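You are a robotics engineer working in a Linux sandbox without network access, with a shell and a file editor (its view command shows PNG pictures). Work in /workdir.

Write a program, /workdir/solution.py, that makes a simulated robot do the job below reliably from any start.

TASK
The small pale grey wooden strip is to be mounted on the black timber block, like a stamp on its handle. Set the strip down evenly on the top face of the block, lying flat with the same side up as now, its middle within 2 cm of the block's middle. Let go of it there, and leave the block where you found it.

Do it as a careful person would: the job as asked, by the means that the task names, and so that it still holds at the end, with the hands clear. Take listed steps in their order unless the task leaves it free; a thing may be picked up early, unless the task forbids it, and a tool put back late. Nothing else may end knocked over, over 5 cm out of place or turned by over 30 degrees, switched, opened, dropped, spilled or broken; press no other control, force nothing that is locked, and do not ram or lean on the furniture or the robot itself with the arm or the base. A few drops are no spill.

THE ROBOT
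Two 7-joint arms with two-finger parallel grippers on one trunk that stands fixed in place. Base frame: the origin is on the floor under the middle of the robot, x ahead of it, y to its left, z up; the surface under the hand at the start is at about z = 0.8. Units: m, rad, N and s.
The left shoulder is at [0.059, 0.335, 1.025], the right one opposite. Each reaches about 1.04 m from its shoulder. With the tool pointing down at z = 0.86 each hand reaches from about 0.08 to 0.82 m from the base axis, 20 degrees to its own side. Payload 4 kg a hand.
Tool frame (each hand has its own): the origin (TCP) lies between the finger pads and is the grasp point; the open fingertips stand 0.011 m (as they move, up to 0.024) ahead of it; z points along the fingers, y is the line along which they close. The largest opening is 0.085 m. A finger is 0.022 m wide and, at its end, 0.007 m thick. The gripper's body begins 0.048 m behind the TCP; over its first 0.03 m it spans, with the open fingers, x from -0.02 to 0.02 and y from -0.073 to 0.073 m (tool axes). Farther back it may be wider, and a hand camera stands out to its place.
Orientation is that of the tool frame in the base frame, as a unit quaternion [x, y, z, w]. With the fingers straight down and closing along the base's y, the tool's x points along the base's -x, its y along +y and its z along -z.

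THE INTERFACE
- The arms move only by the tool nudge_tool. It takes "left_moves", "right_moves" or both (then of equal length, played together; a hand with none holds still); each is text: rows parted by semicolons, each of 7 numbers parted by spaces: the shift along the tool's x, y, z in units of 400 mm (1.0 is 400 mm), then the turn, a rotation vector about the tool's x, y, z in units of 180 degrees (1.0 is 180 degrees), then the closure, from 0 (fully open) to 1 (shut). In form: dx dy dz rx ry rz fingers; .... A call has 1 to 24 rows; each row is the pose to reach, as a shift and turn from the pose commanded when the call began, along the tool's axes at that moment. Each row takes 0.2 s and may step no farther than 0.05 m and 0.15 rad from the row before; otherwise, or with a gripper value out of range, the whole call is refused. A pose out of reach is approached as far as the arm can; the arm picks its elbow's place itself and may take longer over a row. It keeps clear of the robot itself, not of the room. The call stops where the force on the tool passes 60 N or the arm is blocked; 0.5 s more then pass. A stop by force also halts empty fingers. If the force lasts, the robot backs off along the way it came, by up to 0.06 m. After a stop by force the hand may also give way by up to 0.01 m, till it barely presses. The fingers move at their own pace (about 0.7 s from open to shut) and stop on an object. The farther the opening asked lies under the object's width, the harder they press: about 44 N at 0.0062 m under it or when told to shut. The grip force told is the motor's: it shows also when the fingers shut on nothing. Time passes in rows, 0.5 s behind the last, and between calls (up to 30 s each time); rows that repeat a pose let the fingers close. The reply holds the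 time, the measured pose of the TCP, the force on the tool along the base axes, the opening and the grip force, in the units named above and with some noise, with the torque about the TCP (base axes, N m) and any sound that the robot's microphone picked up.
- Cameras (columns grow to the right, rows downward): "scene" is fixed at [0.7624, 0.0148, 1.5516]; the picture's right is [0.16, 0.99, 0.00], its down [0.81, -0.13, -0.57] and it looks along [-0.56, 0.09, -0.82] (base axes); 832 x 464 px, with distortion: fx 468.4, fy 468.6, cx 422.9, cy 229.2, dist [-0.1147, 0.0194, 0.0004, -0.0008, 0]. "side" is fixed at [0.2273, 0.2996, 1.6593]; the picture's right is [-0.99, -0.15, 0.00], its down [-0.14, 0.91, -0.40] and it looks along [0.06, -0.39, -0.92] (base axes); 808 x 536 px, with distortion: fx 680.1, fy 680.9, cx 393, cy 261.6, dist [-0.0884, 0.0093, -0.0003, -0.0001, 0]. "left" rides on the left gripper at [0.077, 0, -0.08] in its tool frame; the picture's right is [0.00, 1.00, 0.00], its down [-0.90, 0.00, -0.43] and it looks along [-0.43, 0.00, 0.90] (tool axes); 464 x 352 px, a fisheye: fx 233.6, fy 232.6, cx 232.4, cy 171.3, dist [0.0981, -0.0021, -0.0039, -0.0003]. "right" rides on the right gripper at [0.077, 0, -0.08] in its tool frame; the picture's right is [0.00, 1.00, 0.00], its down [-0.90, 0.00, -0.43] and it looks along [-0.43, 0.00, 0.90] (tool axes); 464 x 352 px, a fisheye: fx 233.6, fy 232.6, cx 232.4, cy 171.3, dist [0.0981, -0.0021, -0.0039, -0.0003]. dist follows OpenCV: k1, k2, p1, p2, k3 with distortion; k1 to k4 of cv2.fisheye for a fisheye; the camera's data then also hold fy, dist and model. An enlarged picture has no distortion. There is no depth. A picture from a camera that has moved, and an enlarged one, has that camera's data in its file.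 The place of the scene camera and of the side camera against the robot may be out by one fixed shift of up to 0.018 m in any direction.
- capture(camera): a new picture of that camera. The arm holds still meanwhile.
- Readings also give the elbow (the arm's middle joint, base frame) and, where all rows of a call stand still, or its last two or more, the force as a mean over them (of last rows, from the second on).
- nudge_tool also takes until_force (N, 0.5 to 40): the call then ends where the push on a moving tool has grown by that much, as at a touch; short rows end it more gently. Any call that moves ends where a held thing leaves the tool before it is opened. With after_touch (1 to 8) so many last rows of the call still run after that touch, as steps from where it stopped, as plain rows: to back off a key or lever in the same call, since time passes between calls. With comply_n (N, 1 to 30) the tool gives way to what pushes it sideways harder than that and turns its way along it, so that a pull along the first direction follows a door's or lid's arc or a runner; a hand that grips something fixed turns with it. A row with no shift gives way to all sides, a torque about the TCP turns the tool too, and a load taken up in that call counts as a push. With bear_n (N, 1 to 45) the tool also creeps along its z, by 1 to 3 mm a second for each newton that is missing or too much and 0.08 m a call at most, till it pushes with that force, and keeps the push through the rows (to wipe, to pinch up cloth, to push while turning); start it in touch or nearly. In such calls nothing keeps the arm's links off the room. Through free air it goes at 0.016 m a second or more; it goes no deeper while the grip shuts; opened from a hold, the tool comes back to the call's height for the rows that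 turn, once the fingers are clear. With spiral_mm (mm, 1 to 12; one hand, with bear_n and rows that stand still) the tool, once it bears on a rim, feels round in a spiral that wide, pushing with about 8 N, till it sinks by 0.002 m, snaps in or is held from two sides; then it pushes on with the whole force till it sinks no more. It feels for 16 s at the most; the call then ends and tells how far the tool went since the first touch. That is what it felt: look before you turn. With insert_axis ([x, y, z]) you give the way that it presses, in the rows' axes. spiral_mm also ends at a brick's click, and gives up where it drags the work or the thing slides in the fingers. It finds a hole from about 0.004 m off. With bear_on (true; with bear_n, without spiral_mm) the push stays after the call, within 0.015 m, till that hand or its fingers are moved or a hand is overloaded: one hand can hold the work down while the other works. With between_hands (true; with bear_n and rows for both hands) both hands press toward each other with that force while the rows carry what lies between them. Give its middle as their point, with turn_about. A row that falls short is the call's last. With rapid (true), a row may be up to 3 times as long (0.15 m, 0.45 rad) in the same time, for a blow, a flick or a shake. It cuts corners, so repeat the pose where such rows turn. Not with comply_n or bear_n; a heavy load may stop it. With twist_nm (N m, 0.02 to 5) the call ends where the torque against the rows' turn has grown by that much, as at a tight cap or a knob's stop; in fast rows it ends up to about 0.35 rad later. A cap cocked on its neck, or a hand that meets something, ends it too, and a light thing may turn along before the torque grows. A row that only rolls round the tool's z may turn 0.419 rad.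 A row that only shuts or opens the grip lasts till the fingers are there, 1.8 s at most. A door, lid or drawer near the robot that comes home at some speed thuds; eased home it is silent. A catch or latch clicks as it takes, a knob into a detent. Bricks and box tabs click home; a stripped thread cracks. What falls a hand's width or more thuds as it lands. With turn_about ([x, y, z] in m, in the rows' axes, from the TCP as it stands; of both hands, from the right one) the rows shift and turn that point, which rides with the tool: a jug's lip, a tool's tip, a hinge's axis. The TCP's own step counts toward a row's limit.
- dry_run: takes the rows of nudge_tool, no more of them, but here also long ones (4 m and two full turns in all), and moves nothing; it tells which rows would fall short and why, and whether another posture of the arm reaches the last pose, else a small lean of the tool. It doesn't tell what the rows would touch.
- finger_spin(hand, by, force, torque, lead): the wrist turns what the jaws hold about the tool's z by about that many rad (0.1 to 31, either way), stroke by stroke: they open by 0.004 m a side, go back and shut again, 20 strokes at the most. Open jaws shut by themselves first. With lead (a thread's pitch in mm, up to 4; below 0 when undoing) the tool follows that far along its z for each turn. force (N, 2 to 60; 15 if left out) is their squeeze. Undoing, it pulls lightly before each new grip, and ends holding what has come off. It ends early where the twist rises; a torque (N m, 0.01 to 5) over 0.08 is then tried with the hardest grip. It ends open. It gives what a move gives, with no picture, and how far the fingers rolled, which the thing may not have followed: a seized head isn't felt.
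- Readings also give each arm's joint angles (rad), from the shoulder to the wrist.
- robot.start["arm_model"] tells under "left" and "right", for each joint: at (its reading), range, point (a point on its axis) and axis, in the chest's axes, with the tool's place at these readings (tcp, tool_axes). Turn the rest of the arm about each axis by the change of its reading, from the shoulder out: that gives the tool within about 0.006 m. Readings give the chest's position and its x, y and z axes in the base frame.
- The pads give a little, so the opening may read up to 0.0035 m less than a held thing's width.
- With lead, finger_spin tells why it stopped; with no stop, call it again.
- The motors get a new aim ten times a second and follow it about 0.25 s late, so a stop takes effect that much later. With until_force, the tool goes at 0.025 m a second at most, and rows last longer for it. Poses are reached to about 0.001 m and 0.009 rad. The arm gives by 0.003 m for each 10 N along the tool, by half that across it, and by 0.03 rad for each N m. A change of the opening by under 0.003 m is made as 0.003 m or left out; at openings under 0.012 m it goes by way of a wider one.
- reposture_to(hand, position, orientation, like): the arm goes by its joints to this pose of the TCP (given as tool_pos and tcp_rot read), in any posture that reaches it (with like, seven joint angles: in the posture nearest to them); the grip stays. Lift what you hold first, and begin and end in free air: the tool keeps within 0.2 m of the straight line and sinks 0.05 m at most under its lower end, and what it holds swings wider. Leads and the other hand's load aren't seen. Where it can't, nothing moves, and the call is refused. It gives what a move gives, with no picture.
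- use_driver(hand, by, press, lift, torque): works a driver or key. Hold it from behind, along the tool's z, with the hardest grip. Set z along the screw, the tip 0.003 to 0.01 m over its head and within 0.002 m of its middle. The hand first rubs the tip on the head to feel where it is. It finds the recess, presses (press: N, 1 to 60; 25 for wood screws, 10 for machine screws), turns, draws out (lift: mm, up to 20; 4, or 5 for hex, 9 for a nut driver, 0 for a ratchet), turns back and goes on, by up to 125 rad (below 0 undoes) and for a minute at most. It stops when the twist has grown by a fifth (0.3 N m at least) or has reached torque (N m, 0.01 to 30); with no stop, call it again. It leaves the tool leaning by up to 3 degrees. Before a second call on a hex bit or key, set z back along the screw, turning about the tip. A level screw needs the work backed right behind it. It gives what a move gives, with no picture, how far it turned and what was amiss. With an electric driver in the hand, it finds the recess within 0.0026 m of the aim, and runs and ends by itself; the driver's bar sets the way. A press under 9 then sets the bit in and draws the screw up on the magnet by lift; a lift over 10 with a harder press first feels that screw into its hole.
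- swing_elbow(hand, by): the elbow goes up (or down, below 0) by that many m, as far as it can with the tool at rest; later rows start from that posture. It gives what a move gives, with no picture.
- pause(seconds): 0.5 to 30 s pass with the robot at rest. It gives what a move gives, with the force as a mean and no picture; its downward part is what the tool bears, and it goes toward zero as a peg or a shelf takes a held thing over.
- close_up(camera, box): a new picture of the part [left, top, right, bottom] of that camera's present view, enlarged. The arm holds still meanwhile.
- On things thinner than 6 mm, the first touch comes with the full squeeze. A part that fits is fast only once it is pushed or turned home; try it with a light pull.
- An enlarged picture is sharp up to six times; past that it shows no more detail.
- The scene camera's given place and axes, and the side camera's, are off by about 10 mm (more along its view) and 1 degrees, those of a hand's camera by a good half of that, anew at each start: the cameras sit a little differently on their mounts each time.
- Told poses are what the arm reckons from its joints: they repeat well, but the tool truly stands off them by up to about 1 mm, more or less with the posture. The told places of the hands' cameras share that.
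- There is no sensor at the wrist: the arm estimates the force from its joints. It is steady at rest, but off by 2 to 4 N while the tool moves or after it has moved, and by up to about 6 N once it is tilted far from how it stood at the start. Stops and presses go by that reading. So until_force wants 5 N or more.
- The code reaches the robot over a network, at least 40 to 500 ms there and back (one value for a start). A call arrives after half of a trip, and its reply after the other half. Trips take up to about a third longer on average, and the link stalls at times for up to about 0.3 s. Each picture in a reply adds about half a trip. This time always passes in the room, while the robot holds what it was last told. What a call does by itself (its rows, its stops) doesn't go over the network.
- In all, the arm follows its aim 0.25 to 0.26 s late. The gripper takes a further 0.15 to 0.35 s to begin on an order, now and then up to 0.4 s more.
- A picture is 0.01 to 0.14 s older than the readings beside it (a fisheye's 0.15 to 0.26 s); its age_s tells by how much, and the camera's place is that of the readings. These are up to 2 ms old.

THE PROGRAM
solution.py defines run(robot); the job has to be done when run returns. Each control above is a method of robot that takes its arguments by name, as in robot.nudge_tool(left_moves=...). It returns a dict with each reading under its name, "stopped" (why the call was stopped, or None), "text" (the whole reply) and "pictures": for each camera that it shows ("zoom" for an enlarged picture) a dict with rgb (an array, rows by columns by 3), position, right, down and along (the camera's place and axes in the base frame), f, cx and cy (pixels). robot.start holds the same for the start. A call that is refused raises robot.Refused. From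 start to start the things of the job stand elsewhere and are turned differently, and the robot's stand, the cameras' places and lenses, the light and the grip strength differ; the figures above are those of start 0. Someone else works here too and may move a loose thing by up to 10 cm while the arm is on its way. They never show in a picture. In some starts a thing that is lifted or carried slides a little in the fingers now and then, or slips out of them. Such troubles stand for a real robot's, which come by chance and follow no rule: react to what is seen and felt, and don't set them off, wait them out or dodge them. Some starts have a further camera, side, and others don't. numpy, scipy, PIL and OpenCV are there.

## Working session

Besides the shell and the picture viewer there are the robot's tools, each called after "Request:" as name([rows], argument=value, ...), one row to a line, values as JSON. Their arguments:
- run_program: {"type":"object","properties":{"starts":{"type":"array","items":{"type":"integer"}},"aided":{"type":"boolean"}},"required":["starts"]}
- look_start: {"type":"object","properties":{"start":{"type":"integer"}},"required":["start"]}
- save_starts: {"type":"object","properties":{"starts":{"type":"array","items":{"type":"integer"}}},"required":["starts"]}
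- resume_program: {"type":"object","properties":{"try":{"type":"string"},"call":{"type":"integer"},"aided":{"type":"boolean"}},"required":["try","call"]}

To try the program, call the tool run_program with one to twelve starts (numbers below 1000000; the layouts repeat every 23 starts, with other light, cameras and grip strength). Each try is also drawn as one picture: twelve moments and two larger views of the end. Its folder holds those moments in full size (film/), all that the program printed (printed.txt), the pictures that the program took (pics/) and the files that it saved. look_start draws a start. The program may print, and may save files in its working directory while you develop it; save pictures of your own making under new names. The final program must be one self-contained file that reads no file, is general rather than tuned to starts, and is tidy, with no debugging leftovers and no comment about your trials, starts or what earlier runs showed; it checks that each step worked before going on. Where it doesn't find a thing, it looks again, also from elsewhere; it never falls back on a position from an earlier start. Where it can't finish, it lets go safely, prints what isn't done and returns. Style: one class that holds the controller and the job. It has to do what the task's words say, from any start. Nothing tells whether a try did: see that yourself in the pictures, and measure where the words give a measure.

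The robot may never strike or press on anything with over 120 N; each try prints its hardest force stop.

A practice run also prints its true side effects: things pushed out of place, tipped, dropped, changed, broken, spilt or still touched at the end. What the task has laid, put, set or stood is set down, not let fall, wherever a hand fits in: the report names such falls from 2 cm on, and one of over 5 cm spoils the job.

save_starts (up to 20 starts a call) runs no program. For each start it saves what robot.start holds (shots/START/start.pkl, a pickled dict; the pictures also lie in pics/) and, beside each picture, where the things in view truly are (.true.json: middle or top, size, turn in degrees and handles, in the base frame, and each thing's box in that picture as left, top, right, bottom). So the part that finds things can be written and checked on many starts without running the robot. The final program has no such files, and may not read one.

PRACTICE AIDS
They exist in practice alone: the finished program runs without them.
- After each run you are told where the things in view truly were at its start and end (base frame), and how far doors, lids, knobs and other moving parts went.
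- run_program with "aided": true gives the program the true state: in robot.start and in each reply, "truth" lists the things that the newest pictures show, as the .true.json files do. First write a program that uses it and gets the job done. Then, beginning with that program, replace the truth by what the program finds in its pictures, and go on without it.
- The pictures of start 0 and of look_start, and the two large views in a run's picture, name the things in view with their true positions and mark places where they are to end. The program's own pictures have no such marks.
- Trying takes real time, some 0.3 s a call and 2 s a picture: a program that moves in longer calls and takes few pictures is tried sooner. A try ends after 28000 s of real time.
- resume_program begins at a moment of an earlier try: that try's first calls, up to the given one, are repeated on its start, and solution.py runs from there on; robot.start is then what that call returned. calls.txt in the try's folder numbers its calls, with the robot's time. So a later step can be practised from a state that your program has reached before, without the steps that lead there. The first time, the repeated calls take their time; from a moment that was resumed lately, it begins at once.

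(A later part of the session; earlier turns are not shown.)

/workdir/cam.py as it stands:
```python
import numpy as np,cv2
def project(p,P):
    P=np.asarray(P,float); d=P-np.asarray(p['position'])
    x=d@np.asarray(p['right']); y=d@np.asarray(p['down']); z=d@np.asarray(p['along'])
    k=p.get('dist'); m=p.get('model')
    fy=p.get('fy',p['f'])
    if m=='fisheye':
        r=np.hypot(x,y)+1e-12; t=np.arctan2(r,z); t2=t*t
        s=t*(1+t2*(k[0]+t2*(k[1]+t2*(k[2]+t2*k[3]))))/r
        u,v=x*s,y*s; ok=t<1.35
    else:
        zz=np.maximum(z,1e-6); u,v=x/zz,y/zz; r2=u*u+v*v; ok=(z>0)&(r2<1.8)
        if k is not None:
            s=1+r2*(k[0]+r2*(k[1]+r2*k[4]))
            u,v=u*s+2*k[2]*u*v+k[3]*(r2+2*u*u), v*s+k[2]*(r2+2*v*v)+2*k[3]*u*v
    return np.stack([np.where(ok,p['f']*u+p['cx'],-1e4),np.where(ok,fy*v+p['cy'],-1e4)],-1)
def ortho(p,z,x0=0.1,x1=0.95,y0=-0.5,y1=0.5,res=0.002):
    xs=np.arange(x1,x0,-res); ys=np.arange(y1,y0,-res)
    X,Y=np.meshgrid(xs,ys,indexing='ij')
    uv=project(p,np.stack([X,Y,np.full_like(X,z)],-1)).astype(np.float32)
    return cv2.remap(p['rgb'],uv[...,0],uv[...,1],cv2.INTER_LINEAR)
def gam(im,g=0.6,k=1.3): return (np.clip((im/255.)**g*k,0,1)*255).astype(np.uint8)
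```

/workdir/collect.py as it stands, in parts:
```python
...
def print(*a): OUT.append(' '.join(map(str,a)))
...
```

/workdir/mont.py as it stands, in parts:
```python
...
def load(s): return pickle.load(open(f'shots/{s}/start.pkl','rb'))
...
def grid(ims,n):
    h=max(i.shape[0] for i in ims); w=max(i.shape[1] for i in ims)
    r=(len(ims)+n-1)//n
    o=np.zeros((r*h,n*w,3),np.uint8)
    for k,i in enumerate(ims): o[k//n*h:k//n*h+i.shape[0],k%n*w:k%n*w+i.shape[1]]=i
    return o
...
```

Request:
run_program(starts=[1,20,18,11,17,21,13,5], aided=true)

```text
start 1: the program ran to its end; ended at 59 s after 40 calls; force stops 0; side effects: none; picture: runs/006_start1/film.png
truly, at the start (base frame, m): wooden packer middle [0.317, -0.1, 0.808], turned 90.0 degrees; timber offcut middle [0.568, -0.202, 0.818], turned -129.0 degrees; nut driver middle [0.478, 0.122, 0.816], turned 94.0 degrees; outlet hose middle [0.697, -0.152, 0.85]; gauge coupler first cam lever middle [0.459, 0.341, 0.818], turned to 0.0 degrees (shut 0.0, open 125.0); pump wire middle [0.691, -0.182, 0.824]; gauge coupler second cam lever middle [0.51, 0.343, 0.818], turned to 0.0 degrees (shut 0.0, open 125.0); gauge coupler middle [0.482, 0.39, 0.827], turned -177.0 degrees
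truly, at the end (base frame, m): wooden packer middle [0.568, -0.202, 0.844], turned -39.0 degrees; timber offcut middle [0.568, -0.202, 0.818], turned -129.0 degrees; pump outlet clamp screw middle [0.584, -0.056, 0.855], turned to 630.0 degrees (shut 0.0, open 720.0); outlet hose middle [0.697, -0.152, 0.85]; pump wire middle [0.691, -0.182, 0.824]; pump inlet clamp screw middle [0.745, 0.002, 0.843], turned to 630.0 degrees (shut 0.0, open 720.0); rear clamp screw middle [0.831, -0.19, 0.83], turned to 0.0 degrees (shut 0.0, open 1980.0); nut driver middle [0.478, 0.122, 0.816], turned 94.0 degrees; cam adapter middle [0.853, -0.208, 0.818], turned 85.0 degrees; inlet hose middle [0.753, 0.158, 0.819]; spare wire middle [0.916, -0.255, 0.898]
truly, parts that move: gauge coupler first cam lever turns from 0 (shut) to 125 (open) degrees: 0 at the start, 0 to 0 on the way, 0 at the end; gauge coupler second cam lever turns from 0 (shut) to 125 (open) degrees: 0 at the start, 0 to 0 on the way, 0 at the end; test valve lever turns from 0 (shut) to 90 (open) degrees: 0 at the start, 0 to 0 on the way, 0 at the end; spare clamp screw turns from 0 (shut) to 720 (open) degrees: 0 at the start, 0 to 0 on the way, 0 at the end; strainer hose clamp screw turns from 0 (shut) to 720 (open) degrees: 630 at the start, 630 to 630 on the way, 630 at the end; spare clamp screw turns from 0 (shut) to 720 (open) degrees: 0 at the start, 0 to 0 on the way, 0 at the end; spare clamp screw turns from 0 (shut) to 720 (open) degrees: 0 at the start, 0 to 0 on the way, 0 at the end; pump outlet clamp screw turns from 0 (shut) to 720 (open) degrees: 630 at the start, 630 to 630 on the way, 630 at the end

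start 20: the program ran to its end; ended at 57 s after 36 calls; force stops 0; side effects: none; picture: runs/006_start20/film.png
truly, at the start (base frame, m): wooden packer middle [0.262, 0.272, 0.808], turned 90.0 degrees; timber offcut middle [0.465, -0.189, 0.818], turned 167.0 degrees; nut driver middle [0.478, 0.122, 0.816], turned 94.0 degrees; gauge coupler second cam lever middle [0.51, 0.343, 0.818], turned to 0.0 degrees (shut 0.0, open 125.0); gauge coupler first cam lever middle [0.459, 0.341, 0.818], turned to 0.0 degrees (shut 0.0, open 125.0); gauge coupler middle [0.482, 0.39, 0.827], turned -177.0 degrees; test valve lever middle [0.466, 0.415, 0.845], turned to 0.0 degrees (shut 0.0, open 90.0); pump outlet clamp screw middle [0.584, -0.056, 0.855], turned to 630.0 degrees (shut 0.0, open 720.0); hose clamp middle [0.621, 0.417, 0.809], turned 100.0 degrees; spare clamp screw middle [0.607, 0.429, 0.809], turned to 0.0 degrees (shut 0.0, open 720.0); hose clamp middle [0.572, 0.46, 0.809], turned -170.0 degrees; strainer bowl middle [0.728, 0.405, 0.875], turned 90.0 degrees; inlet hose middle [0.753, 0.158, 0.819]; clamp tray middle [0.6, 0.465, 0.815], turned 90.0 degrees; outlet hose middle [0.697, -0.152, 0.85]; pump wire middle [0.691, -0.182, 0.824]
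truly, at the end (base frame, m): wooden packer middle [0.466, -0.188, 0.844], turned -127.0 degrees; timber offcut middle [0.465, -0.189, 0.818], turned 167.0 degrees; pump outlet clamp screw middle [0.584, -0.056, 0.855], turned to 630.0 degrees (shut 0.0, open 720.0); outlet hose middle [0.697, -0.152, 0.85]; pump wire middle [0.691, -0.182, 0.824]; nut driver middle [0.478, 0.122, 0.816], turned 94.0 degrees; pump inlet clamp screw middle [0.745, 0.002, 0.843], turned to 630.0 degrees (shut 0.0, open 720.0); rear clamp screw middle [0.831, -0.19, 0.83], turned to 0.0 degrees (shut 0.0, open 1980.0)
truly, parts that move: gauge coupler second cam lever turns from 0 (shut) to 125 (open) degrees: 0 at the start, 0 to 0 on the way, 0 at the end; gauge coupler first cam lever turns from 0 (shut) to 125 (open) degrees: 0 at the start, 0 to 0 on the way, 0 at the end; test valve lever turns from 0 (shut) to 90 (open) degrees: 0 at the start, 0 to 0 on the way, 0 at the end; pump outlet clamp screw turns from 0 (shut) to 720 (open) degrees: 630 at the start, 630 to 630 on the way, 630 at the end; spare clamp screw turns from 0 (shut) to 720 (open) degrees: 0 at the start, 0 to 0 on the way, 0 at the end; spare clamp screw turns from 0 (shut) to 720 (open) degrees: 0 at the start, 0 to 0 on the way, 0 at the end; spare clamp screw turns from 0 (shut) to 720 (open) degrees: 0 at the start, 0 to 0 on the way, 0 at the end; strainer hose clamp screw turns from 0 (shut) to 720 (open) degrees: 630 at the start, 630 to 630 on the way, 630 at the end

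start 18: the program ran to its end; ended at 51 s after 35 calls; force stops 0; side effects: none; picture: runs/006_start18/film.png
truly, at the start (base frame, m): wooden packer middle [0.417, -0.14, 0.808], turned 90.0 degrees; timber offcut middle [0.681, -0.306, 0.818], turned -166.0 degrees; nut driver middle [0.628, 0.022, 0.816], turned 94.0 degrees; gauge coupler first cam lever middle [0.609, 0.241, 0.818], turned to 0.0 degrees (shut 0.0, open 125.0); gauge needle middle [0.633, 0.269, 0.855], turned to 0.0 degrees (shut 0.0, open 270.0); gauge coupler second cam lever middle [0.66, 0.243, 0.818], turned to 0.0 degrees (shut 0.0, open 125.0); gauge coupler middle [0.632, 0.29, 0.827], turned -177.0 degrees; test valve lever middle [0.616, 0.315, 0.845], turned to 0.0 degrees (shut 0.0, open 90.0); pump outlet clamp screw middle [0.734, -0.156, 0.855], turned to 630.0 degrees (shut 0.0, open 720.0)
truly, at the end (base frame, m): wooden packer middle [0.682, -0.306, 0.844], turned 43.0 degrees; timber offcut middle [0.681, -0.306, 0.818], turned -166.0 degrees; pump outlet clamp screw middle [0.734, -0.156, 0.855], turned to 630.0 degrees (shut 0.0, open 720.0); outlet hose middle [0.847, -0.252, 0.85]; pump wire middle [0.841, -0.282, 0.824]; pump inlet clamp screw middle [0.895, -0.098, 0.843], turned to 630.0 degrees (shut 0.0, open 720.0); nut driver middle [0.628, 0.022, 0.816], turned 94.0 degrees; rear clamp screw middle [0.981, -0.29, 0.83], turned to 0.0 degrees (shut 0.0, open 1980.0); cam adapter middle [1.003, -0.308, 0.818], turned 85.0 degrees; inlet hose middle [0.903, 0.058, 0.819]
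truly, parts that move: gauge coupler first cam lever turns from 0 (shut) to 125 (open) degrees: 0 at the start, 0 to 0 on the way, 0 at the end; gauge needle turns from 0 (shut) to 270 (open) degrees: 0 at the start, 0 to 0 on the way, 0 at the end; gauge coupler second cam lever turns from 0 (shut) to 125 (open) degrees: 0 at the start, 0 to 0 on the way, 0 at the end; test valve lever turns from 0 (shut) to 90 (open) degrees: 0 at the start, 0 to 0 on the way, 0 at the end; pump outlet clamp screw turns from 0 (shut) to 720 (open) degrees: 630 at the start, 630 to 630 on the way, 630 at the end; dust cap second cam lever turns from 0 (shut) to 125 (open) degrees: -0 at the start, -0 to -0 on the way, -0 at the end; spare clamp screw turns from 0 (shut) to 720 (open) degrees: 0 at the start, 0 to 0 on the way, 0 at the end; dust cap first cam lever turns from 0 (shut) to 125 (open) degrees: -0 at the start, -0 to -0 on the way, -0 at the end

start 11: the program ran to its end; ended at 68 s after 40 calls; force stops 0; side effects: none; picture: runs/006_start11/film.png
truly, at the start (base frame, m): wooden packer middle [0.318, 0.074, 0.808], turned 90.0 degrees; timber offcut middle [0.591, -0.053, 0.818], turned -28.0 degrees; nut driver middle [0.528, 0.172, 0.816], turned 94.0 degrees; gauge coupler first cam lever middle [0.509, 0.391, 0.818], turned to 0.0 degrees (shut 0.0, open 125.0); gauge coupler second cam lever middle [0.56, 0.393, 0.818], turned to 0.0 degrees (shut 0.0, open 125.0); gauge coupler middle [0.532, 0.44, 0.827], turned -177.0 degrees; test valve lever middle [0.516, 0.465, 0.845], turned to 0.0 degrees (shut 0.0, open 90.0); spare clamp screw middle [0.61, 0.496, 0.809], turned to 0.0 degrees (shut 0.0, open 720.0); pump outlet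 clamp screw middle [0.634, -0.006, 0.855], turned to 630.0 degrees (shut 0.0, open 720.0); spare clamp screw middle [0.657, 0.479, 0.809], turned to 0.0 degrees (shut 0.0, open 720.0); hose clamp middle [0.671, 0.467, 0.809], turned 100.0 degrees; hose clamp middle [0.622, 0.511, 0.809], turned -170.0 degrees; strainer hose clamp screw middle [0.787, 0.365, 0.842], turned to 630.0 degrees (shut 0.0, open 720.0); clamp tray middle [0.65, 0.515, 0.815], turned 90.0 degrees; inlet hose middle [0.803, 0.208, 0.819]; strainer bowl middle [0.778, 0.455, 0.875], turned 90.0 degrees
truly, at the end (base frame, m): wooden packer middle [0.59, -0.052, 0.844], turned 50.0 degrees; timber offcut middle [0.591, -0.053, 0.818], turned -28.0 degrees; pump outlet clamp screw middle [0.634, -0.006, 0.855], turned to 630.0 degrees (shut 0.0, open 720.0); outlet hose middle [0.747, -0.102, 0.85]; pump wire middle [0.741, -0.132, 0.824]; nut driver middle [0.528, 0.172, 0.816], turned 94.0 degrees; pump inlet clamp screw middle [0.795, 0.052, 0.843], turned to 630.0 degrees (shut 0.0, open 720.0); inlet hose middle [0.803, 0.208, 0.819]; rear clamp screw middle [0.881, -0.14, 0.83], turned to 0.0 degrees (shut 0.0, open 1980.0); cam adapter middle [0.903, -0.158, 0.818], turned 85.0 degrees; gauge coupler first cam lever middle [0.509, 0.391, 0.818], turned to 0.0 degrees (shut 0.0, open 125.0); gauge coupler second cam lever middle [0.56, 0.393, 0.818], turned to 0.0 degrees (shut 0.0, open 125.0)
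truly, parts that move: gauge coupler first cam lever turns from 0 (shut) to 125 (open) degrees: 0 at the start, 0 to 0 on the way, 0 at the end; gauge coupler second cam lever turns from 0 (shut) to 125 (open) degrees: 0 at the start, 0 to 0 on the way, 0 at the end; test valve lever turns from 0 (shut) to 90 (open) degrees: 0 at the start, 0 to 0 on the way, 0 at the end; spare clamp screw turns from 0 (shut) to 720 (open) degrees: 0 at the start, 0 to 0 on the way, 0 at the end; pump outlet clamp screw turns from 0 (shut) to 720 (open) degrees: 630 at the start, 630 to 630 on the way, 630 at the end; spare clamp screw turns from 0 (shut) to 720 (open) degrees: 0 at the start, 0 to 0 on the way, 0 at the end; strainer hose clamp screw turns from 0 (shut) to 720 (open) degrees: 630 at the start, 630 to 630 on the way, 630 at the end; pump inlet clamp screw turns from 0 (shut) to 720 (open) degrees: 630 at the start, 630 to 630 on the way, 630 at the end

start 17: the program ran to its end; ended at 50 s after 36 calls; force stops 0; side effects: none; picture: runs/006_start17/film.png
truly, at the start (base frame, m): wooden packer middle [0.316, -0.18, 0.808], turned 90.0 degrees; timber offcut middle [0.486, -0.17, 0.818], turned 56.0 degrees; outlet hose middle [0.697, -0.152, 0.85]; nut driver middle [0.478, 0.122, 0.816], turned 94.0 degrees; pump wire middle [0.691, -0.182, 0.824]; inlet hose middle [0.753, 0.158, 0.819]; rear clamp screw middle [0.831, -0.19, 0.83], turned to 0.0 degrees (shut 0.0, open 1980.0); gauge coupler second cam lever middle [0.51, 0.343, 0.818], turned to 0.0 degrees (shut 0.0, open 125.0); gauge coupler first cam lever middle [0.459, 0.341, 0.818], turned to 0.0 degrees (shut 0.0, open 125.0); strainer hose clamp screw middle [0.737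, 0.315, 0.842], turned to 630.0 degrees (shut 0.0, open 720.0); cam adapter middle [0.853, -0.208, 0.818], turned 85.0 degrees
truly, at the end (base frame, m): wooden packer middle [0.487, -0.169, 0.844], turned -46.0 degrees; timber offcut middle [0.486, -0.17, 0.818], turned 56.0 degrees; pump outlet clamp screw middle [0.584, -0.056, 0.855], turned to 630.0 degrees (shut 0.0, open 720.0); outlet hose middle [0.697, -0.152, 0.85]; pump wire middle [0.691, -0.182, 0.824]; nut driver middle [0.478, 0.122, 0.816], turned 94.0 degrees; pump inlet clamp screw middle [0.745, 0.002, 0.843], turned to 630.0 degrees (shut 0.0, open 720.0); rear clamp screw middle [0.831, -0.19, 0.83], turned to 0.0 degrees (shut 0.0, open 1980.0); front clamp screw middle [0.845, -0.199, 0.806], turned to 0.0 degrees (shut 0.0, open 720.0); inlet hose middle [0.753, 0.158, 0.819]; cam adapter middle [0.853, -0.208, 0.818], turned 85.0 degrees
truly, parts that move: rear clamp screw turns from 0 (shut) to 1980 (open) degrees: 0 at the start, 0 to 0 on the way, 0 at the end; gauge coupler second cam lever turns from 0 (shut) to 125 (open) degrees: 0 at the start, 0 to 0 on the way, 0 at the end; gauge coupler first cam lever turns from 0 (shut) to 125 (open) degrees: 0 at the start, 0 to 0 on the way, 0 at the end; strainer hose clamp screw turns from 0 (shut) to 720 (open) degrees: 630 at the start, 630 to 630 on the way, 630 at the end; test valve lever turns from 0 (shut) to 90 (open) degrees: 0 at the start, 0 to 0 on the way, 0 at the end; spare clamp screw turns from 0 (shut) to 720 (open) degrees: 0 at the start, 0 to 0 on the way, 0 at the end; spare clamp screw turns from 0 (shut) to 720 (open) degrees: 0 at the start, 0 to 0 on the way, 0 at the end; spare clamp screw turns from 0 (shut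) to 720 (open) degrees: 0 at the start, 0 to 0 on the way, 0 at the end

start 21: the program crashed; ended at 9 s after 6 calls; force stops 0; side effects: none; picture: runs/006_start21/film.png
truly, at the start (base frame, m): wooden packer middle [0.253, 0.086, 0.808], turned 90.0 degrees; timber offcut middle [0.558, 0.123, 0.818], turned -81.0 degrees; pump outlet clamp screw middle [0.584, -0.006, 0.855], turned to 630.0 degrees (shut 0.0, open 720.0); gauge needle middle [0.483, 0.419, 0.855], turned to 0.0 degrees (shut 0.0, open 270.0); test valve lever middle [0.466, 0.465, 0.845], turned to 0.0 degrees (shut 0.0, open 90.0); outlet hose middle [0.697, -0.102, 0.85]; gauge coupler middle [0.482, 0.44, 0.827], turned -177.0 degrees; pump wire middle [0.691, -0.132, 0.824]; gauge coupler second cam lever middle [0.51, 0.393, 0.818], turned to 0.0 degrees (shut 0.0, open 125.0); gauge coupler first cam lever middle [0.459, 0.391, 0.818], turned to 0.0 degrees (shut 0.0, open 125.0); spare clamp screw middle [0.56, 0.496, 0.809], turned to 0.0 degrees (shut 0.0, open 720.0); hose clamp middle [0.572, 0.51, 0.809], turned -170.0 degrees; spare clamp screw middle [0.607, 0.479, 0.809], turned to 0.0 degrees (shut 0.0, open 720.0); dust cap first cam lever middle [0.499, 0.589, 0.818], turned to -0.0 degrees (shut 0.0, open 125.0); clamp tray middle [0.6, 0.515, 0.815], turned 90.0 degrees; hose clamp middle [0.621, 0.467, 0.809], turned 100.0 degrees
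truly, at the end (base frame, m): wooden packer middle [0.253, 0.086, 0.808], turned 90.0 degrees; timber offcut middle [0.558, 0.123, 0.818], turned -81.0 degrees; nut driver middle [0.478, 0.172, 0.816], turned 94.0 degrees; pump outlet clamp screw middle [0.584, -0.006, 0.855], turned to 630.0 degrees (shut 0.0, open 720.0); gauge coupler first cam lever middle [0.459, 0.391, 0.818], turned to 0.0 degrees (shut 0.0, open 125.0); gauge needle middle [0.483, 0.419, 0.855], turned to 0.0 degrees (shut 0.0, open 270.0); gauge coupler second cam lever middle [0.51, 0.393, 0.818], turned to 0.0 degrees (shut 0.0, open 125.0); gauge coupler middle [0.482, 0.44, 0.827], turned -177.0 degrees; test valve lever middle [0.466, 0.465, 0.845], turned to 0.0 degrees (shut 0.0, open 90.0); pump inlet clamp screw middle [0.745, 0.052, 0.843], turned to 630.0 degrees (shut 0.0, open 720.0); outlet hose middle [0.697, -0.102, 0.85]; inlet hose middle [0.753, 0.208, 0.819]
truly, parts that move: pump outlet clamp screw turns from 0 (shut) to 720 (open) degrees: 630 at the start, 630 to 630 on the way, 630 at the end; gauge needle turns from 0 (shut) to 270 (open) degrees: 0 at the start, 0 to 0 on the way, 0 at the end; test valve lever turns from 0 (shut) to 90 (open) degrees: 0 at the start, 0 to 0 on the way, 0 at the end; gauge coupler second cam lever turns from 0 (shut) to 125 (open) degrees: 0 at the start, 0 to 0 on the way, 0 at the end; gauge coupler first cam lever turns from 0 (shut) to 125 (open) degrees: 0 at the start, 0 to 0 on the way, 0 at the end; spare clamp screw turns from 0 (shut) to 720 (open) degrees: 0 at the start, 0 to 0 on the way, 0 at the end; spare clamp screw turns from 0 (shut) to 720 (open) degrees: 0 at the start, 0 to 0 on the way, 0 at the end; dust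 cap first cam lever turns from 0 (shut) to 125 (open) degrees: -0 at the start, -0 to -0 on the way, -0 at the end
Traceback (most recent call last):
  File "solution.py", line 84, in run
    try: job(s)
         ~~~^^^
  File "solution.py", line 90, in job
    s.go([.42,.10,1.06,D(-15),D(15)]); s.cap('V3')
    ~~~~^^^^^^^^^^^^^^^^^^^^^^^^^^^^^
  File "solution.py", line 51, in go
    s.last=s.r.nudge_tool(**{h+'_moves':s.txt(rows)},**kw)
           ~~~~~~~~~~~~~~^^^^^^^^^^^^^^^^^^^^^^^^^^^^^^^^^
Refused: row 1 steps farther than a row can; nothing moved

start 13: the program ran to its end; ended at 52 s after 36 calls; force stops 0; side effects: none; picture: runs/006_start13/film.png
truly, at the start (base frame, m): wooden packer middle [0.282, 0.162, 0.808], turned 90.0 degrees; timber offcut middle [0.467, -0.176, 0.818], turned 105.0 degrees; nut driver middle [0.528, 0.122, 0.816], turned 94.0 degrees; gauge coupler first cam lever middle [0.509, 0.341, 0.818], turned to 0.0 degrees (shut 0.0, open 125.0); pump outlet clamp screw middle [0.634, -0.056, 0.855], turned to 630.0 degrees (shut 0.0, open 720.0); gauge coupler second cam lever middle [0.56, 0.343, 0.818], turned to 0.0 degrees (shut 0.0, open 125.0); gauge coupler middle [0.532, 0.39, 0.827], turned -177.0 degrees; test valve lever middle [0.516, 0.415, 0.845], turned to 0.0 degrees (shut 0.0, open 90.0); outlet hose middle [0.747, -0.152, 0.85]; pump wire middle [0.741, -0.182, 0.824]
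truly, at the end (base frame, m): wooden packer middle [0.467, -0.175, 0.844], turned -178.0 degrees; timber offcut middle [0.467, -0.176, 0.818], turned 105.0 degrees; pump outlet clamp screw middle [0.634, -0.056, 0.855], turned to 630.0 degrees (shut 0.0, open 720.0); nut driver middle [0.528, 0.122, 0.816], turned 94.0 degrees; outlet hose middle [0.747, -0.152, 0.85]; pump wire middle [0.741, -0.182, 0.824]; pump inlet clamp screw middle [0.795, 0.002, 0.843], turned to 630.0 degrees (shut 0.0, open 720.0)
truly, parts that move: gauge coupler first cam lever turns from 0 (shut) to 125 (open) degrees: 0 at the start, 0 to 0 on the way, 0 at the end; pump outlet clamp screw turns from 0 (shut) to 720 (open) degrees: 630 at the start, 630 to 630 on the way, 630 at the end; gauge coupler second cam lever turns from 0 (shut) to 125 (open) degrees: 0 at the start, 0 to 0 on the way, 0 at the end; test valve lever turns from 0 (shut) to 90 (open) degrees: 0 at the start, 0 to 0 on the way, 0 at the end; pump inlet clamp screw turns from 0 (shut) to 720 (open) degrees: 630 at the start, 630 to 630 on the way, 630 at the end; rear clamp screw turns from 0 (shut) to 1980 (open) degrees: 0 at the start, 0 to 0 on the way, 0 at the end; gauge needle turns from 0 (shut) to 270 (open) degrees: 0 at the start, 0 to 0 on the way, 0 at the end; dust cap second cam lever turns from 0 (shut) to 125 (open) degrees: -0 at the start, -0 to -0 on the way, -0 at the end

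start 5: the program ran to its end; ended at 48 s after 35 calls; force stops 0; side effects: none; picture: runs/006_start5/film.png
truly, at the start (base frame, m): wooden packer middle [0.388, 0.191, 0.808], turned 90.0 degrees; timber offcut middle [0.363, -0.114, 0.818], turned 167.0 degrees; gauge coupler second cam lever middle [0.51, 0.343, 0.818], turned to 0.0 degrees (shut 0.0, open 125.0); test valve lever middle [0.466, 0.415, 0.845], turned to 0.0 degrees (shut 0.0, open 90.0); gauge coupler first cam lever middle [0.459, 0.341, 0.818], turned to 0.0 degrees (shut 0.0, open 125.0); gauge coupler middle [0.482, 0.39, 0.827], turned -177.0 degrees; spare clamp screw middle [0.56, 0.446, 0.809], turned to 0.0 degrees (shut 0.0, open 720.0); nut driver middle [0.478, 0.122, 0.816], turned 94.0 degrees; spare clamp screw middle [0.607, 0.429, 0.809], turned to 0.0 degrees (shut 0.0, open 720.0); hose clamp middle [0.572, 0.461, 0.809], turned -170.0 degrees; hose clamp middle [0.621, 0.417, 0.809], turned 100.0 degrees; pump outlet clamp screw middle [0.584, -0.056, 0.855], turned to 630.0 degrees (shut 0.0, open 720.0); clamp tray middle [0.6, 0.465, 0.815], turned 90.0 degrees; strainer bowl middle [0.728, 0.405, 0.875], turned 90.0 degrees; dust cap first cam lever middle [0.498, 0.539, 0.818], turned to -0.0 degrees (shut 0.0, open 125.0); strainer hose clamp screw middle [0.737, 0.315, 0.842], turned to 630.0 degrees (shut 0.0, open 720.0)
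truly, at the end (base frame, m): wooden packer middle [0.363, -0.114, 0.844], turned 65.0 degrees; timber offcut middle [0.363, -0.114, 0.818], turned 167.0 degrees; pump outlet clamp screw middle [0.584, -0.056, 0.855], turned to 630.0 degrees (shut 0.0, open 720.0); nut driver middle [0.478, 0.122, 0.816], turned 94.0 degrees; outlet hose middle [0.697, -0.152, 0.85]; pump wire middle [0.691, -0.182, 0.824]; gauge coupler first cam lever middle [0.459, 0.341, 0.818], turned to 0.0 degrees (shut 0.0, open 125.0)
truly, parts that move: gauge coupler second cam lever turns from 0 (shut) to 125 (open) degrees: 0 at the start, 0 to 0 on the way, 0 at the end; test valve lever turns from 0 (shut) to 90 (open) degrees: 0 at the start, 0 to 0 on the way, 0 at the end; gauge coupler first cam lever turns from 0 (shut) to 125 (open) degrees: 0 at the start, 0 to 0 on the way, 0 at the end; spare clamp screw turns from 0 (shut) to 720 (open) degrees: 0 at the start, 0 to 0 on the way, 0 at the end; spare clamp screw turns from 0 (shut) to 720 (open) degrees: 0 at the start, 0 to 0 on the way, 0 at the end; pump outlet clamp screw turns from 0 (shut) to 720 (open) degrees: 630 at the start, 630 to 630 on the way, 630 at the end; dust cap first cam lever turns from 0 (shut) to 125 (open) degrees: -0 at the start, -0 to -0 on the way, -0 at the end; strainer hose clamp screw turns from 0 (shut) to 720 (open) degrees: 630 at the start, 630 to 630 on the way, 630 at the end
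```

```bash
cd /workdir; cut -c1-260 runs/006_start21/log.txt; echo; for s in 1 11; do echo == $s; grep -v '^go\|^path' runs/006_start$s/log.txt | cut -c1-130 | tail -16; done; grep -h plan runs/006_*/log.txt; grep -h 'stopped' runs/006_*/log.txt | cut -c1-100
```

```text
go right [ 0.22 -0.4   1.08] [-203.    0.] err [-0.0004 -0.0001 -0.0002] 0.004  4.4 [-0.9, 0.2, -0.2] 0.0853 0.1 [0.091, -0.372, 0.307, 2.019, 0.108, 1.477, 2.929] [0.84 2.02 2.19] []
go left [0.4  0.12 1.06] [-160.    0.] err [ 0.0001 -0.0004  0.    ] 0.002  7.7 [0.5, -1.3, -0.5] 0.0381 0.0 [1.421, 0.916, 1.99, 1.59, -0.867, 1.885, -3.058] [0.53 1.36 2.23] []
    V1 [('wooden', [0.253, 0.086, 0.808], 90.0, 0), ('timber', [0.558, 0.123, 0.818], -81.0, 0)]
go left [0.42 0.16 1.06] [-90.  25.] err [-0.0183 -0.0344 -0.0007] 1.156  8.8 [1.0, -0.9, 0.4] 0.0381 0.1 [1.307, 1.019, 2.089, 1.571, -0.951, 2.054, -3.061] [0.48 1.23 1.6 ] ['left hand out of reach, approached as far as the arm can: row 2 (row 2: joint 6, 7 
    V2 [('wooden', [0.253, 0.086, 0.808], 90.0, 0), ('timber', [0.558, 0.123, 0.818], -81.0, 0)]

== 1
    S1 [('wooden', [0.317, -0.1, 0.808], 90.0, 0), ('timber', [0.568, -0.202, 0.818], -129.0, 0)]
plan 30.58 12 40 [  12. -117.]
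    S2 [('wooden', [0.317, -0.1, 0.808], 90.0, 0), ('timber', [0.568, -0.202, 0.818], -129.0, 0)]
    S3 [('wooden', [0.393, -0.107, 0.808], 89.0, 0), ('timber', [0.568, -0.202, 0.818], -129.0, 0)]
plan 30.56 12 40 [  11. -117.]
    S2 [('wooden', [0.393, -0.107, 0.808], 89.0, 0), ('timber', [0.568, -0.202, 0.818], -129.0, 0)]
    S3 [('wooden', [0.393, -0.107, 0.808], 89.0, 0), ('timber', [0.568, -0.202, 0.818], -129.0, 0)]
    G0 [('wooden', [0.393, -0.107, 0.808], 89.0, 0), ('timber', [0.568, -0.202, 0.818], -129.0, 0)]
    G1 [('wooden', [0.393, -0.107, 0.858], 89.0, 1), ('timber', [0.568, -0.202, 0.818], -129.0, 0)]
NO PATH
    H1 [('wooden', [0.567, -0.202, 0.879], -39.0, 0), ('timber', [0.568, -0.202, 0.818], -129.0, 0)]
    H2 [('wooden', [0.568, -0.203, 0.854], -39.0, 0), ('timber', [0.568, -0.202, 0.818], -129.0, 0)]
    H3 [('wooden', [0.568, -0.202, 0.844], -39.0, 0), ('timber', [0.568, -0.202, 0.818], -129.0, 0)]
    R0 [('wooden', [0.568, -0.202, 0.844], -39.0, 0), ('timber', [0.568, -0.202, 0.818], -129.0, 0)]
    R1 [('wooden', [0.568, -0.202, 0.844], -39.0, 0), ('timber', [0.568, -0.202, 0.818], -129.0, 0)]
    R2 [('wooden', [0.568, -0.202, 0.844], -39.0, 0), ('timber', [0.568, -0.202, 0.818], -129.0, 0)]
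== 11
    B2 [('wooden', [0.318, 0.074, 0.808], 90.0, 0), ('timber', [0.591, -0.053, 0.818], -28.0, 0)]
    S1 [('wooden', [0.318, 0.074, 0.808], 90.0, 0), ('timber', [0.591, -0.053, 0.818], -28.0, 0)]
plan 1.5134649444186346 0 0 [ 12. -28.]
    S2 [('wooden', [0.318, 0.074, 0.808], 90.0, 0), ('timber', [0.591, -0.053, 0.818], -28.0, 0)]
    S3 [('wooden', [0.333, 0.002, 0.808], 76.0, 0), ('timber', [0.591, -0.053, 0.818], -28.0, 0)]
plan 1.2334649444186343 0 0 [ -2. -28.]
    S2 [('wooden', [0.333, 0.002, 0.808], 76.0, 0), ('timber', [0.591, -0.053, 0.818], -28.0, 0)]
    S3 [('wooden', [0.333, 0.002, 0.808], 76.0, 0), ('timber', [0.591, -0.053, 0.818], -28.0, 0)]
    G0 [('wooden', [0.333, 0.001, 0.808], 76.0, 0), ('timber', [0.591, -0.053, 0.818], -28.0, 0)]
    G1 [('wooden', [0.332, 0.002, 0.857], 75.0, 0), ('timber', [0.591, -0.053, 0.818], -28.0, 0)]
    H1 [('wooden', [0.591, -0.052, 0.879], 50.0, 0), ('timber', [0.591, -0.053, 0.818], -28.0, 0)]
    H2 [('wooden', [0.59, -0.053, 0.853], 50.0, 0), ('timber', [0.591, -0.053, 0.818], -28.0, 0)]
    H3 [('wooden', [0.591, -0.052, 0.844], 50.0, 0), ('timber', [0.591, -0.053, 0.818], -28.0, 0)]
    R0 [('wooden', [0.59, -0.052, 0.844], 50.0, 0), ('timber', [0.591, -0.053, 0.818], -28.0, 0)]
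    R1 [('wooden', [0.59, -0.052, 0.844], 50.0, 0), ('timber', [0.591, -0.053, 0.818], -28.0, 0)]
    R2 [('wooden', [0.59, -0.052, 0.844], 50.0, 0), ('timber', [0.591, -0.053, 0.818], -28.0, 0)]
plan 30.58 12 40 [  12. -117.]
plan 30.56 12 40 [  11. -117.]
plan 1.5134649444186346 0 0 [ 12. -28.]
plan 1.2334649444186343 0 0 [ -2. -28.]
plan 13.026535055581366 0 25 [-168.  -75.]
plan 10.72 0 20 [  12. -124.]
plan 65.39346494441864 -48 40 [ 12. -34.]
plan 26.86 -12 30 [-168.  -25.]
plan 1.8134649444186348 0 0 [ 12. -13.]
go left [ 0.573 -0.192  0.857] [-117.   40.] err [-0.0001 -0.      0.0074] 0.003 stopped in row 9 (l
go left [ 0.591 -0.053  0.856] [-28.   0.] err [0.0002 0.0002 0.0081] 0.002 stopped in row 10 (left 
go left [ 0.465 -0.169  0.858] [-75.  25.] err [ 0.0011 -0.0002  0.0078] 0.006 stopped in row 12 (le
go left [ 0.489 -0.165  0.858] [-124.   20.] err [-0.0007  0.0001  0.0083] 0.002 stopped in row 10 (
go left [ 0.671 -0.3    0.857] [-34.  40.] err [ 0.0001 -0.0001  0.0108] 0.009 stopped in row 10 (le
go left [ 0.457 -0.185  0.858] [-25.  30.] err [ 0.0003 -0.0001  0.0081] 0.006 stopped in row 10 (le
go left [ 0.363 -0.114  0.856] [-13.   0.] err [ 0.0005 -0.0005  0.008 ] 0.005 stopped in row 11 (le
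```

```bash
cd /workdir; python3 - <<'E'
from mont import *
for s in range(40):
    d=load(s); l=d['left_joint angles']; r=d['right_joint angles']
    if l[6]<0 or r[6]<0 or abs(l[2])>1.0 or abs(r[2])>1 or s<2: print(s,l,d['left_elbow'],r,d['right_elbow'])
E
cat > showlog.py <<'E'
import sys,cv2,pickle,numpy as np
from mont import grid
from cam import gam
tags=sys.argv[2].split(','); ims=[]
for R in sys.argv[3:]:
    L=pickle.load(open(f'runs/{R}/log.pkl','rb'))
    for t in tags:
        for l in L:
            if l['tag']==t:
                im=gam(l['pic']['rgb'],.7,1.15)[...,::-1].copy(); cv2.putText(im,R[4:]+' '+t,(5,20),0,.6,(0,255,255),1); ims.append(im); break
cv2.imwrite('v/m.png',grid(ims,int(sys.argv[1])))
E
python3 showlog.py 4 V1,V2,V3,V4,B1,B2,H1,R1 005_start15 006_start18
```

```text
0 [-0.195, 0.419, -0.672, 1.4, 0.26, 1.41, 2.665] [0.2229, 0.369, 1.4111] [0.353, 0.23, -0.354, 1.754, 0.087, 1.171, 2.41] [0.1499, -0.303, 1.435]
1 [0.716, 0.386, -0.127, 1.489, 0.051, 1.269, 2.293] [0.183, 0.231, 1.4149] [0.6, 0.328, 1.206, 1.555, -0.307, 1.47, -2.52] [0.1819, -0.258, 1.4211]
5 [-0.637, 0.552, -1.047, 1.552, 0.489, 1.321, 2.674] [0.228, 0.466, 1.3859] [0.045, 0.37, -0.637, 1.471, 0.222, 1.37, 2.445] [0.2092, -0.3299, 1.4179]
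6 [-0.559, 0.463, -1.417, 1.485, 0.457, 1.58, 2.306] [0.2089, 0.4359, 1.4039] [-0.026, 0.29, -0.635, 1.396, 0.169, 1.511, 2.545] [0.176, -0.3399, 1.4288]
7 [-0.562, 0.424, -1.026, 1.529, 0.367, 1.396, 2.653] [0.1969, 0.4271, 1.411] [0.241, 0.091, -0.367, 1.621, 0.033, 1.436, 2.532] [0.0961, -0.3271, 1.444]
8 [-0.059, 0.534, -0.712, 1.288, 0.342, 1.44, 2.515] [0.2701, 0.35, 1.3891] [-0.731, 0.347, -1.396, 1.552, 0.342, 1.529, 2.475] [0.1551, -0.4299, 1.4229]
10 [-0.709, 0.536, -1.628, 1.552, 0.536, 1.616, 2.238] [0.2111, 0.4751, 1.39] [0.103, 0.086, -0.496, 1.677, 0.042, 1.388, 2.538] [0.0941, -0.333, 1.4441]
15 [-0.192, 0.581, -0.86, 1.436, 0.443, 1.326, 2.447] [0.2809, 0.3809, 1.3791] [-0.628, 0.344, -1.302, 1.524, 0.33, 1.525, 2.47] [0.164, -0.4181, 1.423]
16 [0.661, 0.545, 1.084, 1.517, -0.485, 1.372, -2.684] [0.241, 0.2, 1.382] [0.265, 0.234, -0.452, 1.775, 0.112, 1.157, 2.393] [0.1532, -0.3109, 1.4352]
17 [0.545, 0.726, -0.178, 0.745, 0.119, 1.677, 2.475] [0.3011, 0.19, 1.34] [0.625, 0.229, 1.155, 1.597, -0.209, 1.452, -2.594] [0.1469, -0.2782, 1.4332]
18 [0.887, 0.354, 0.138, 1.473, -0.049, 1.318, 2.398] [0.1571, 0.2202, 1.4189] [-0.185, 0.469, 0.574, 1.312, -0.251, 1.431, -2.398] [0.2488, -0.3719, 1.3992]
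21 [0.206, 0.44, 0.796, 1.379, -0.311, 1.452, -2.564] [0.2408, 0.2999, 1.4042] [0.241, 0.627, -0.456, 1.187, 0.265, 1.386, 2.473] [0.299, -0.2779, 1.367]
24 [0.918, 0.41, 0.145, 1.515, -0.061, 1.22, 2.379] [0.1669, 0.1998, 1.4099] [1.93, -0.62, 1.306, 1.651, 0.597, 1.656, 2.519] [0.1541, -0.5501, 1.3711]
25 [0.391, 0.478, 0.794, 1.485, -0.344, 1.321, -2.712] [0.2447, 0.261, 1.396] [0.585, 0.398, -0.007, 1.215, 0.0, 1.527, 2.55] [0.199, -0.244, 1.4129]
26 [-0.489, 0.654, -1.264, 1.503, 0.627, 1.44, 2.346] [0.2772, 0.4569, 1.3618] [0.188, 0.119, -0.456, 1.627, 0.054, 1.407, 2.492] [0.108, -0.3271, 1.4429]
28 [-0.56, 0.534, -1.237, 1.415, 0.503, 1.539, 2.496] [0.2319, 0.449, 1.3898] [-0.01, 0.354, -0.696, 1.433, 0.227, 1.435, 2.456] [0.2019, -0.3379, 1.421]
30 [-0.712, 0.572, -1.107, 1.569, 0.524, 1.325, 2.681] [0.2231, 0.482, 1.3819] [0.258, 0.365, -0.396, 1.377, 0.14, 1.426, 2.491] [0.2039, -0.2981, 1.419]
32 [-0.539, 0.464, -1.134, 1.372, 0.417, 1.562, 2.587] [0.2121, 0.432, 1.404] [0.257, 0.206, -0.436, 1.768, 0.093, 1.189, 2.423] [0.1422, -0.3152, 1.4372]
36 [-0.012, 0.538, -0.641, 1.319, 0.316, 1.384, 2.524] [0.2721, 0.339, 1.3879] [-0.522, 0.225, -1.028, 1.538, 0.19, 1.489, 2.628] [0.1331, -0.3821, 1.436]
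```

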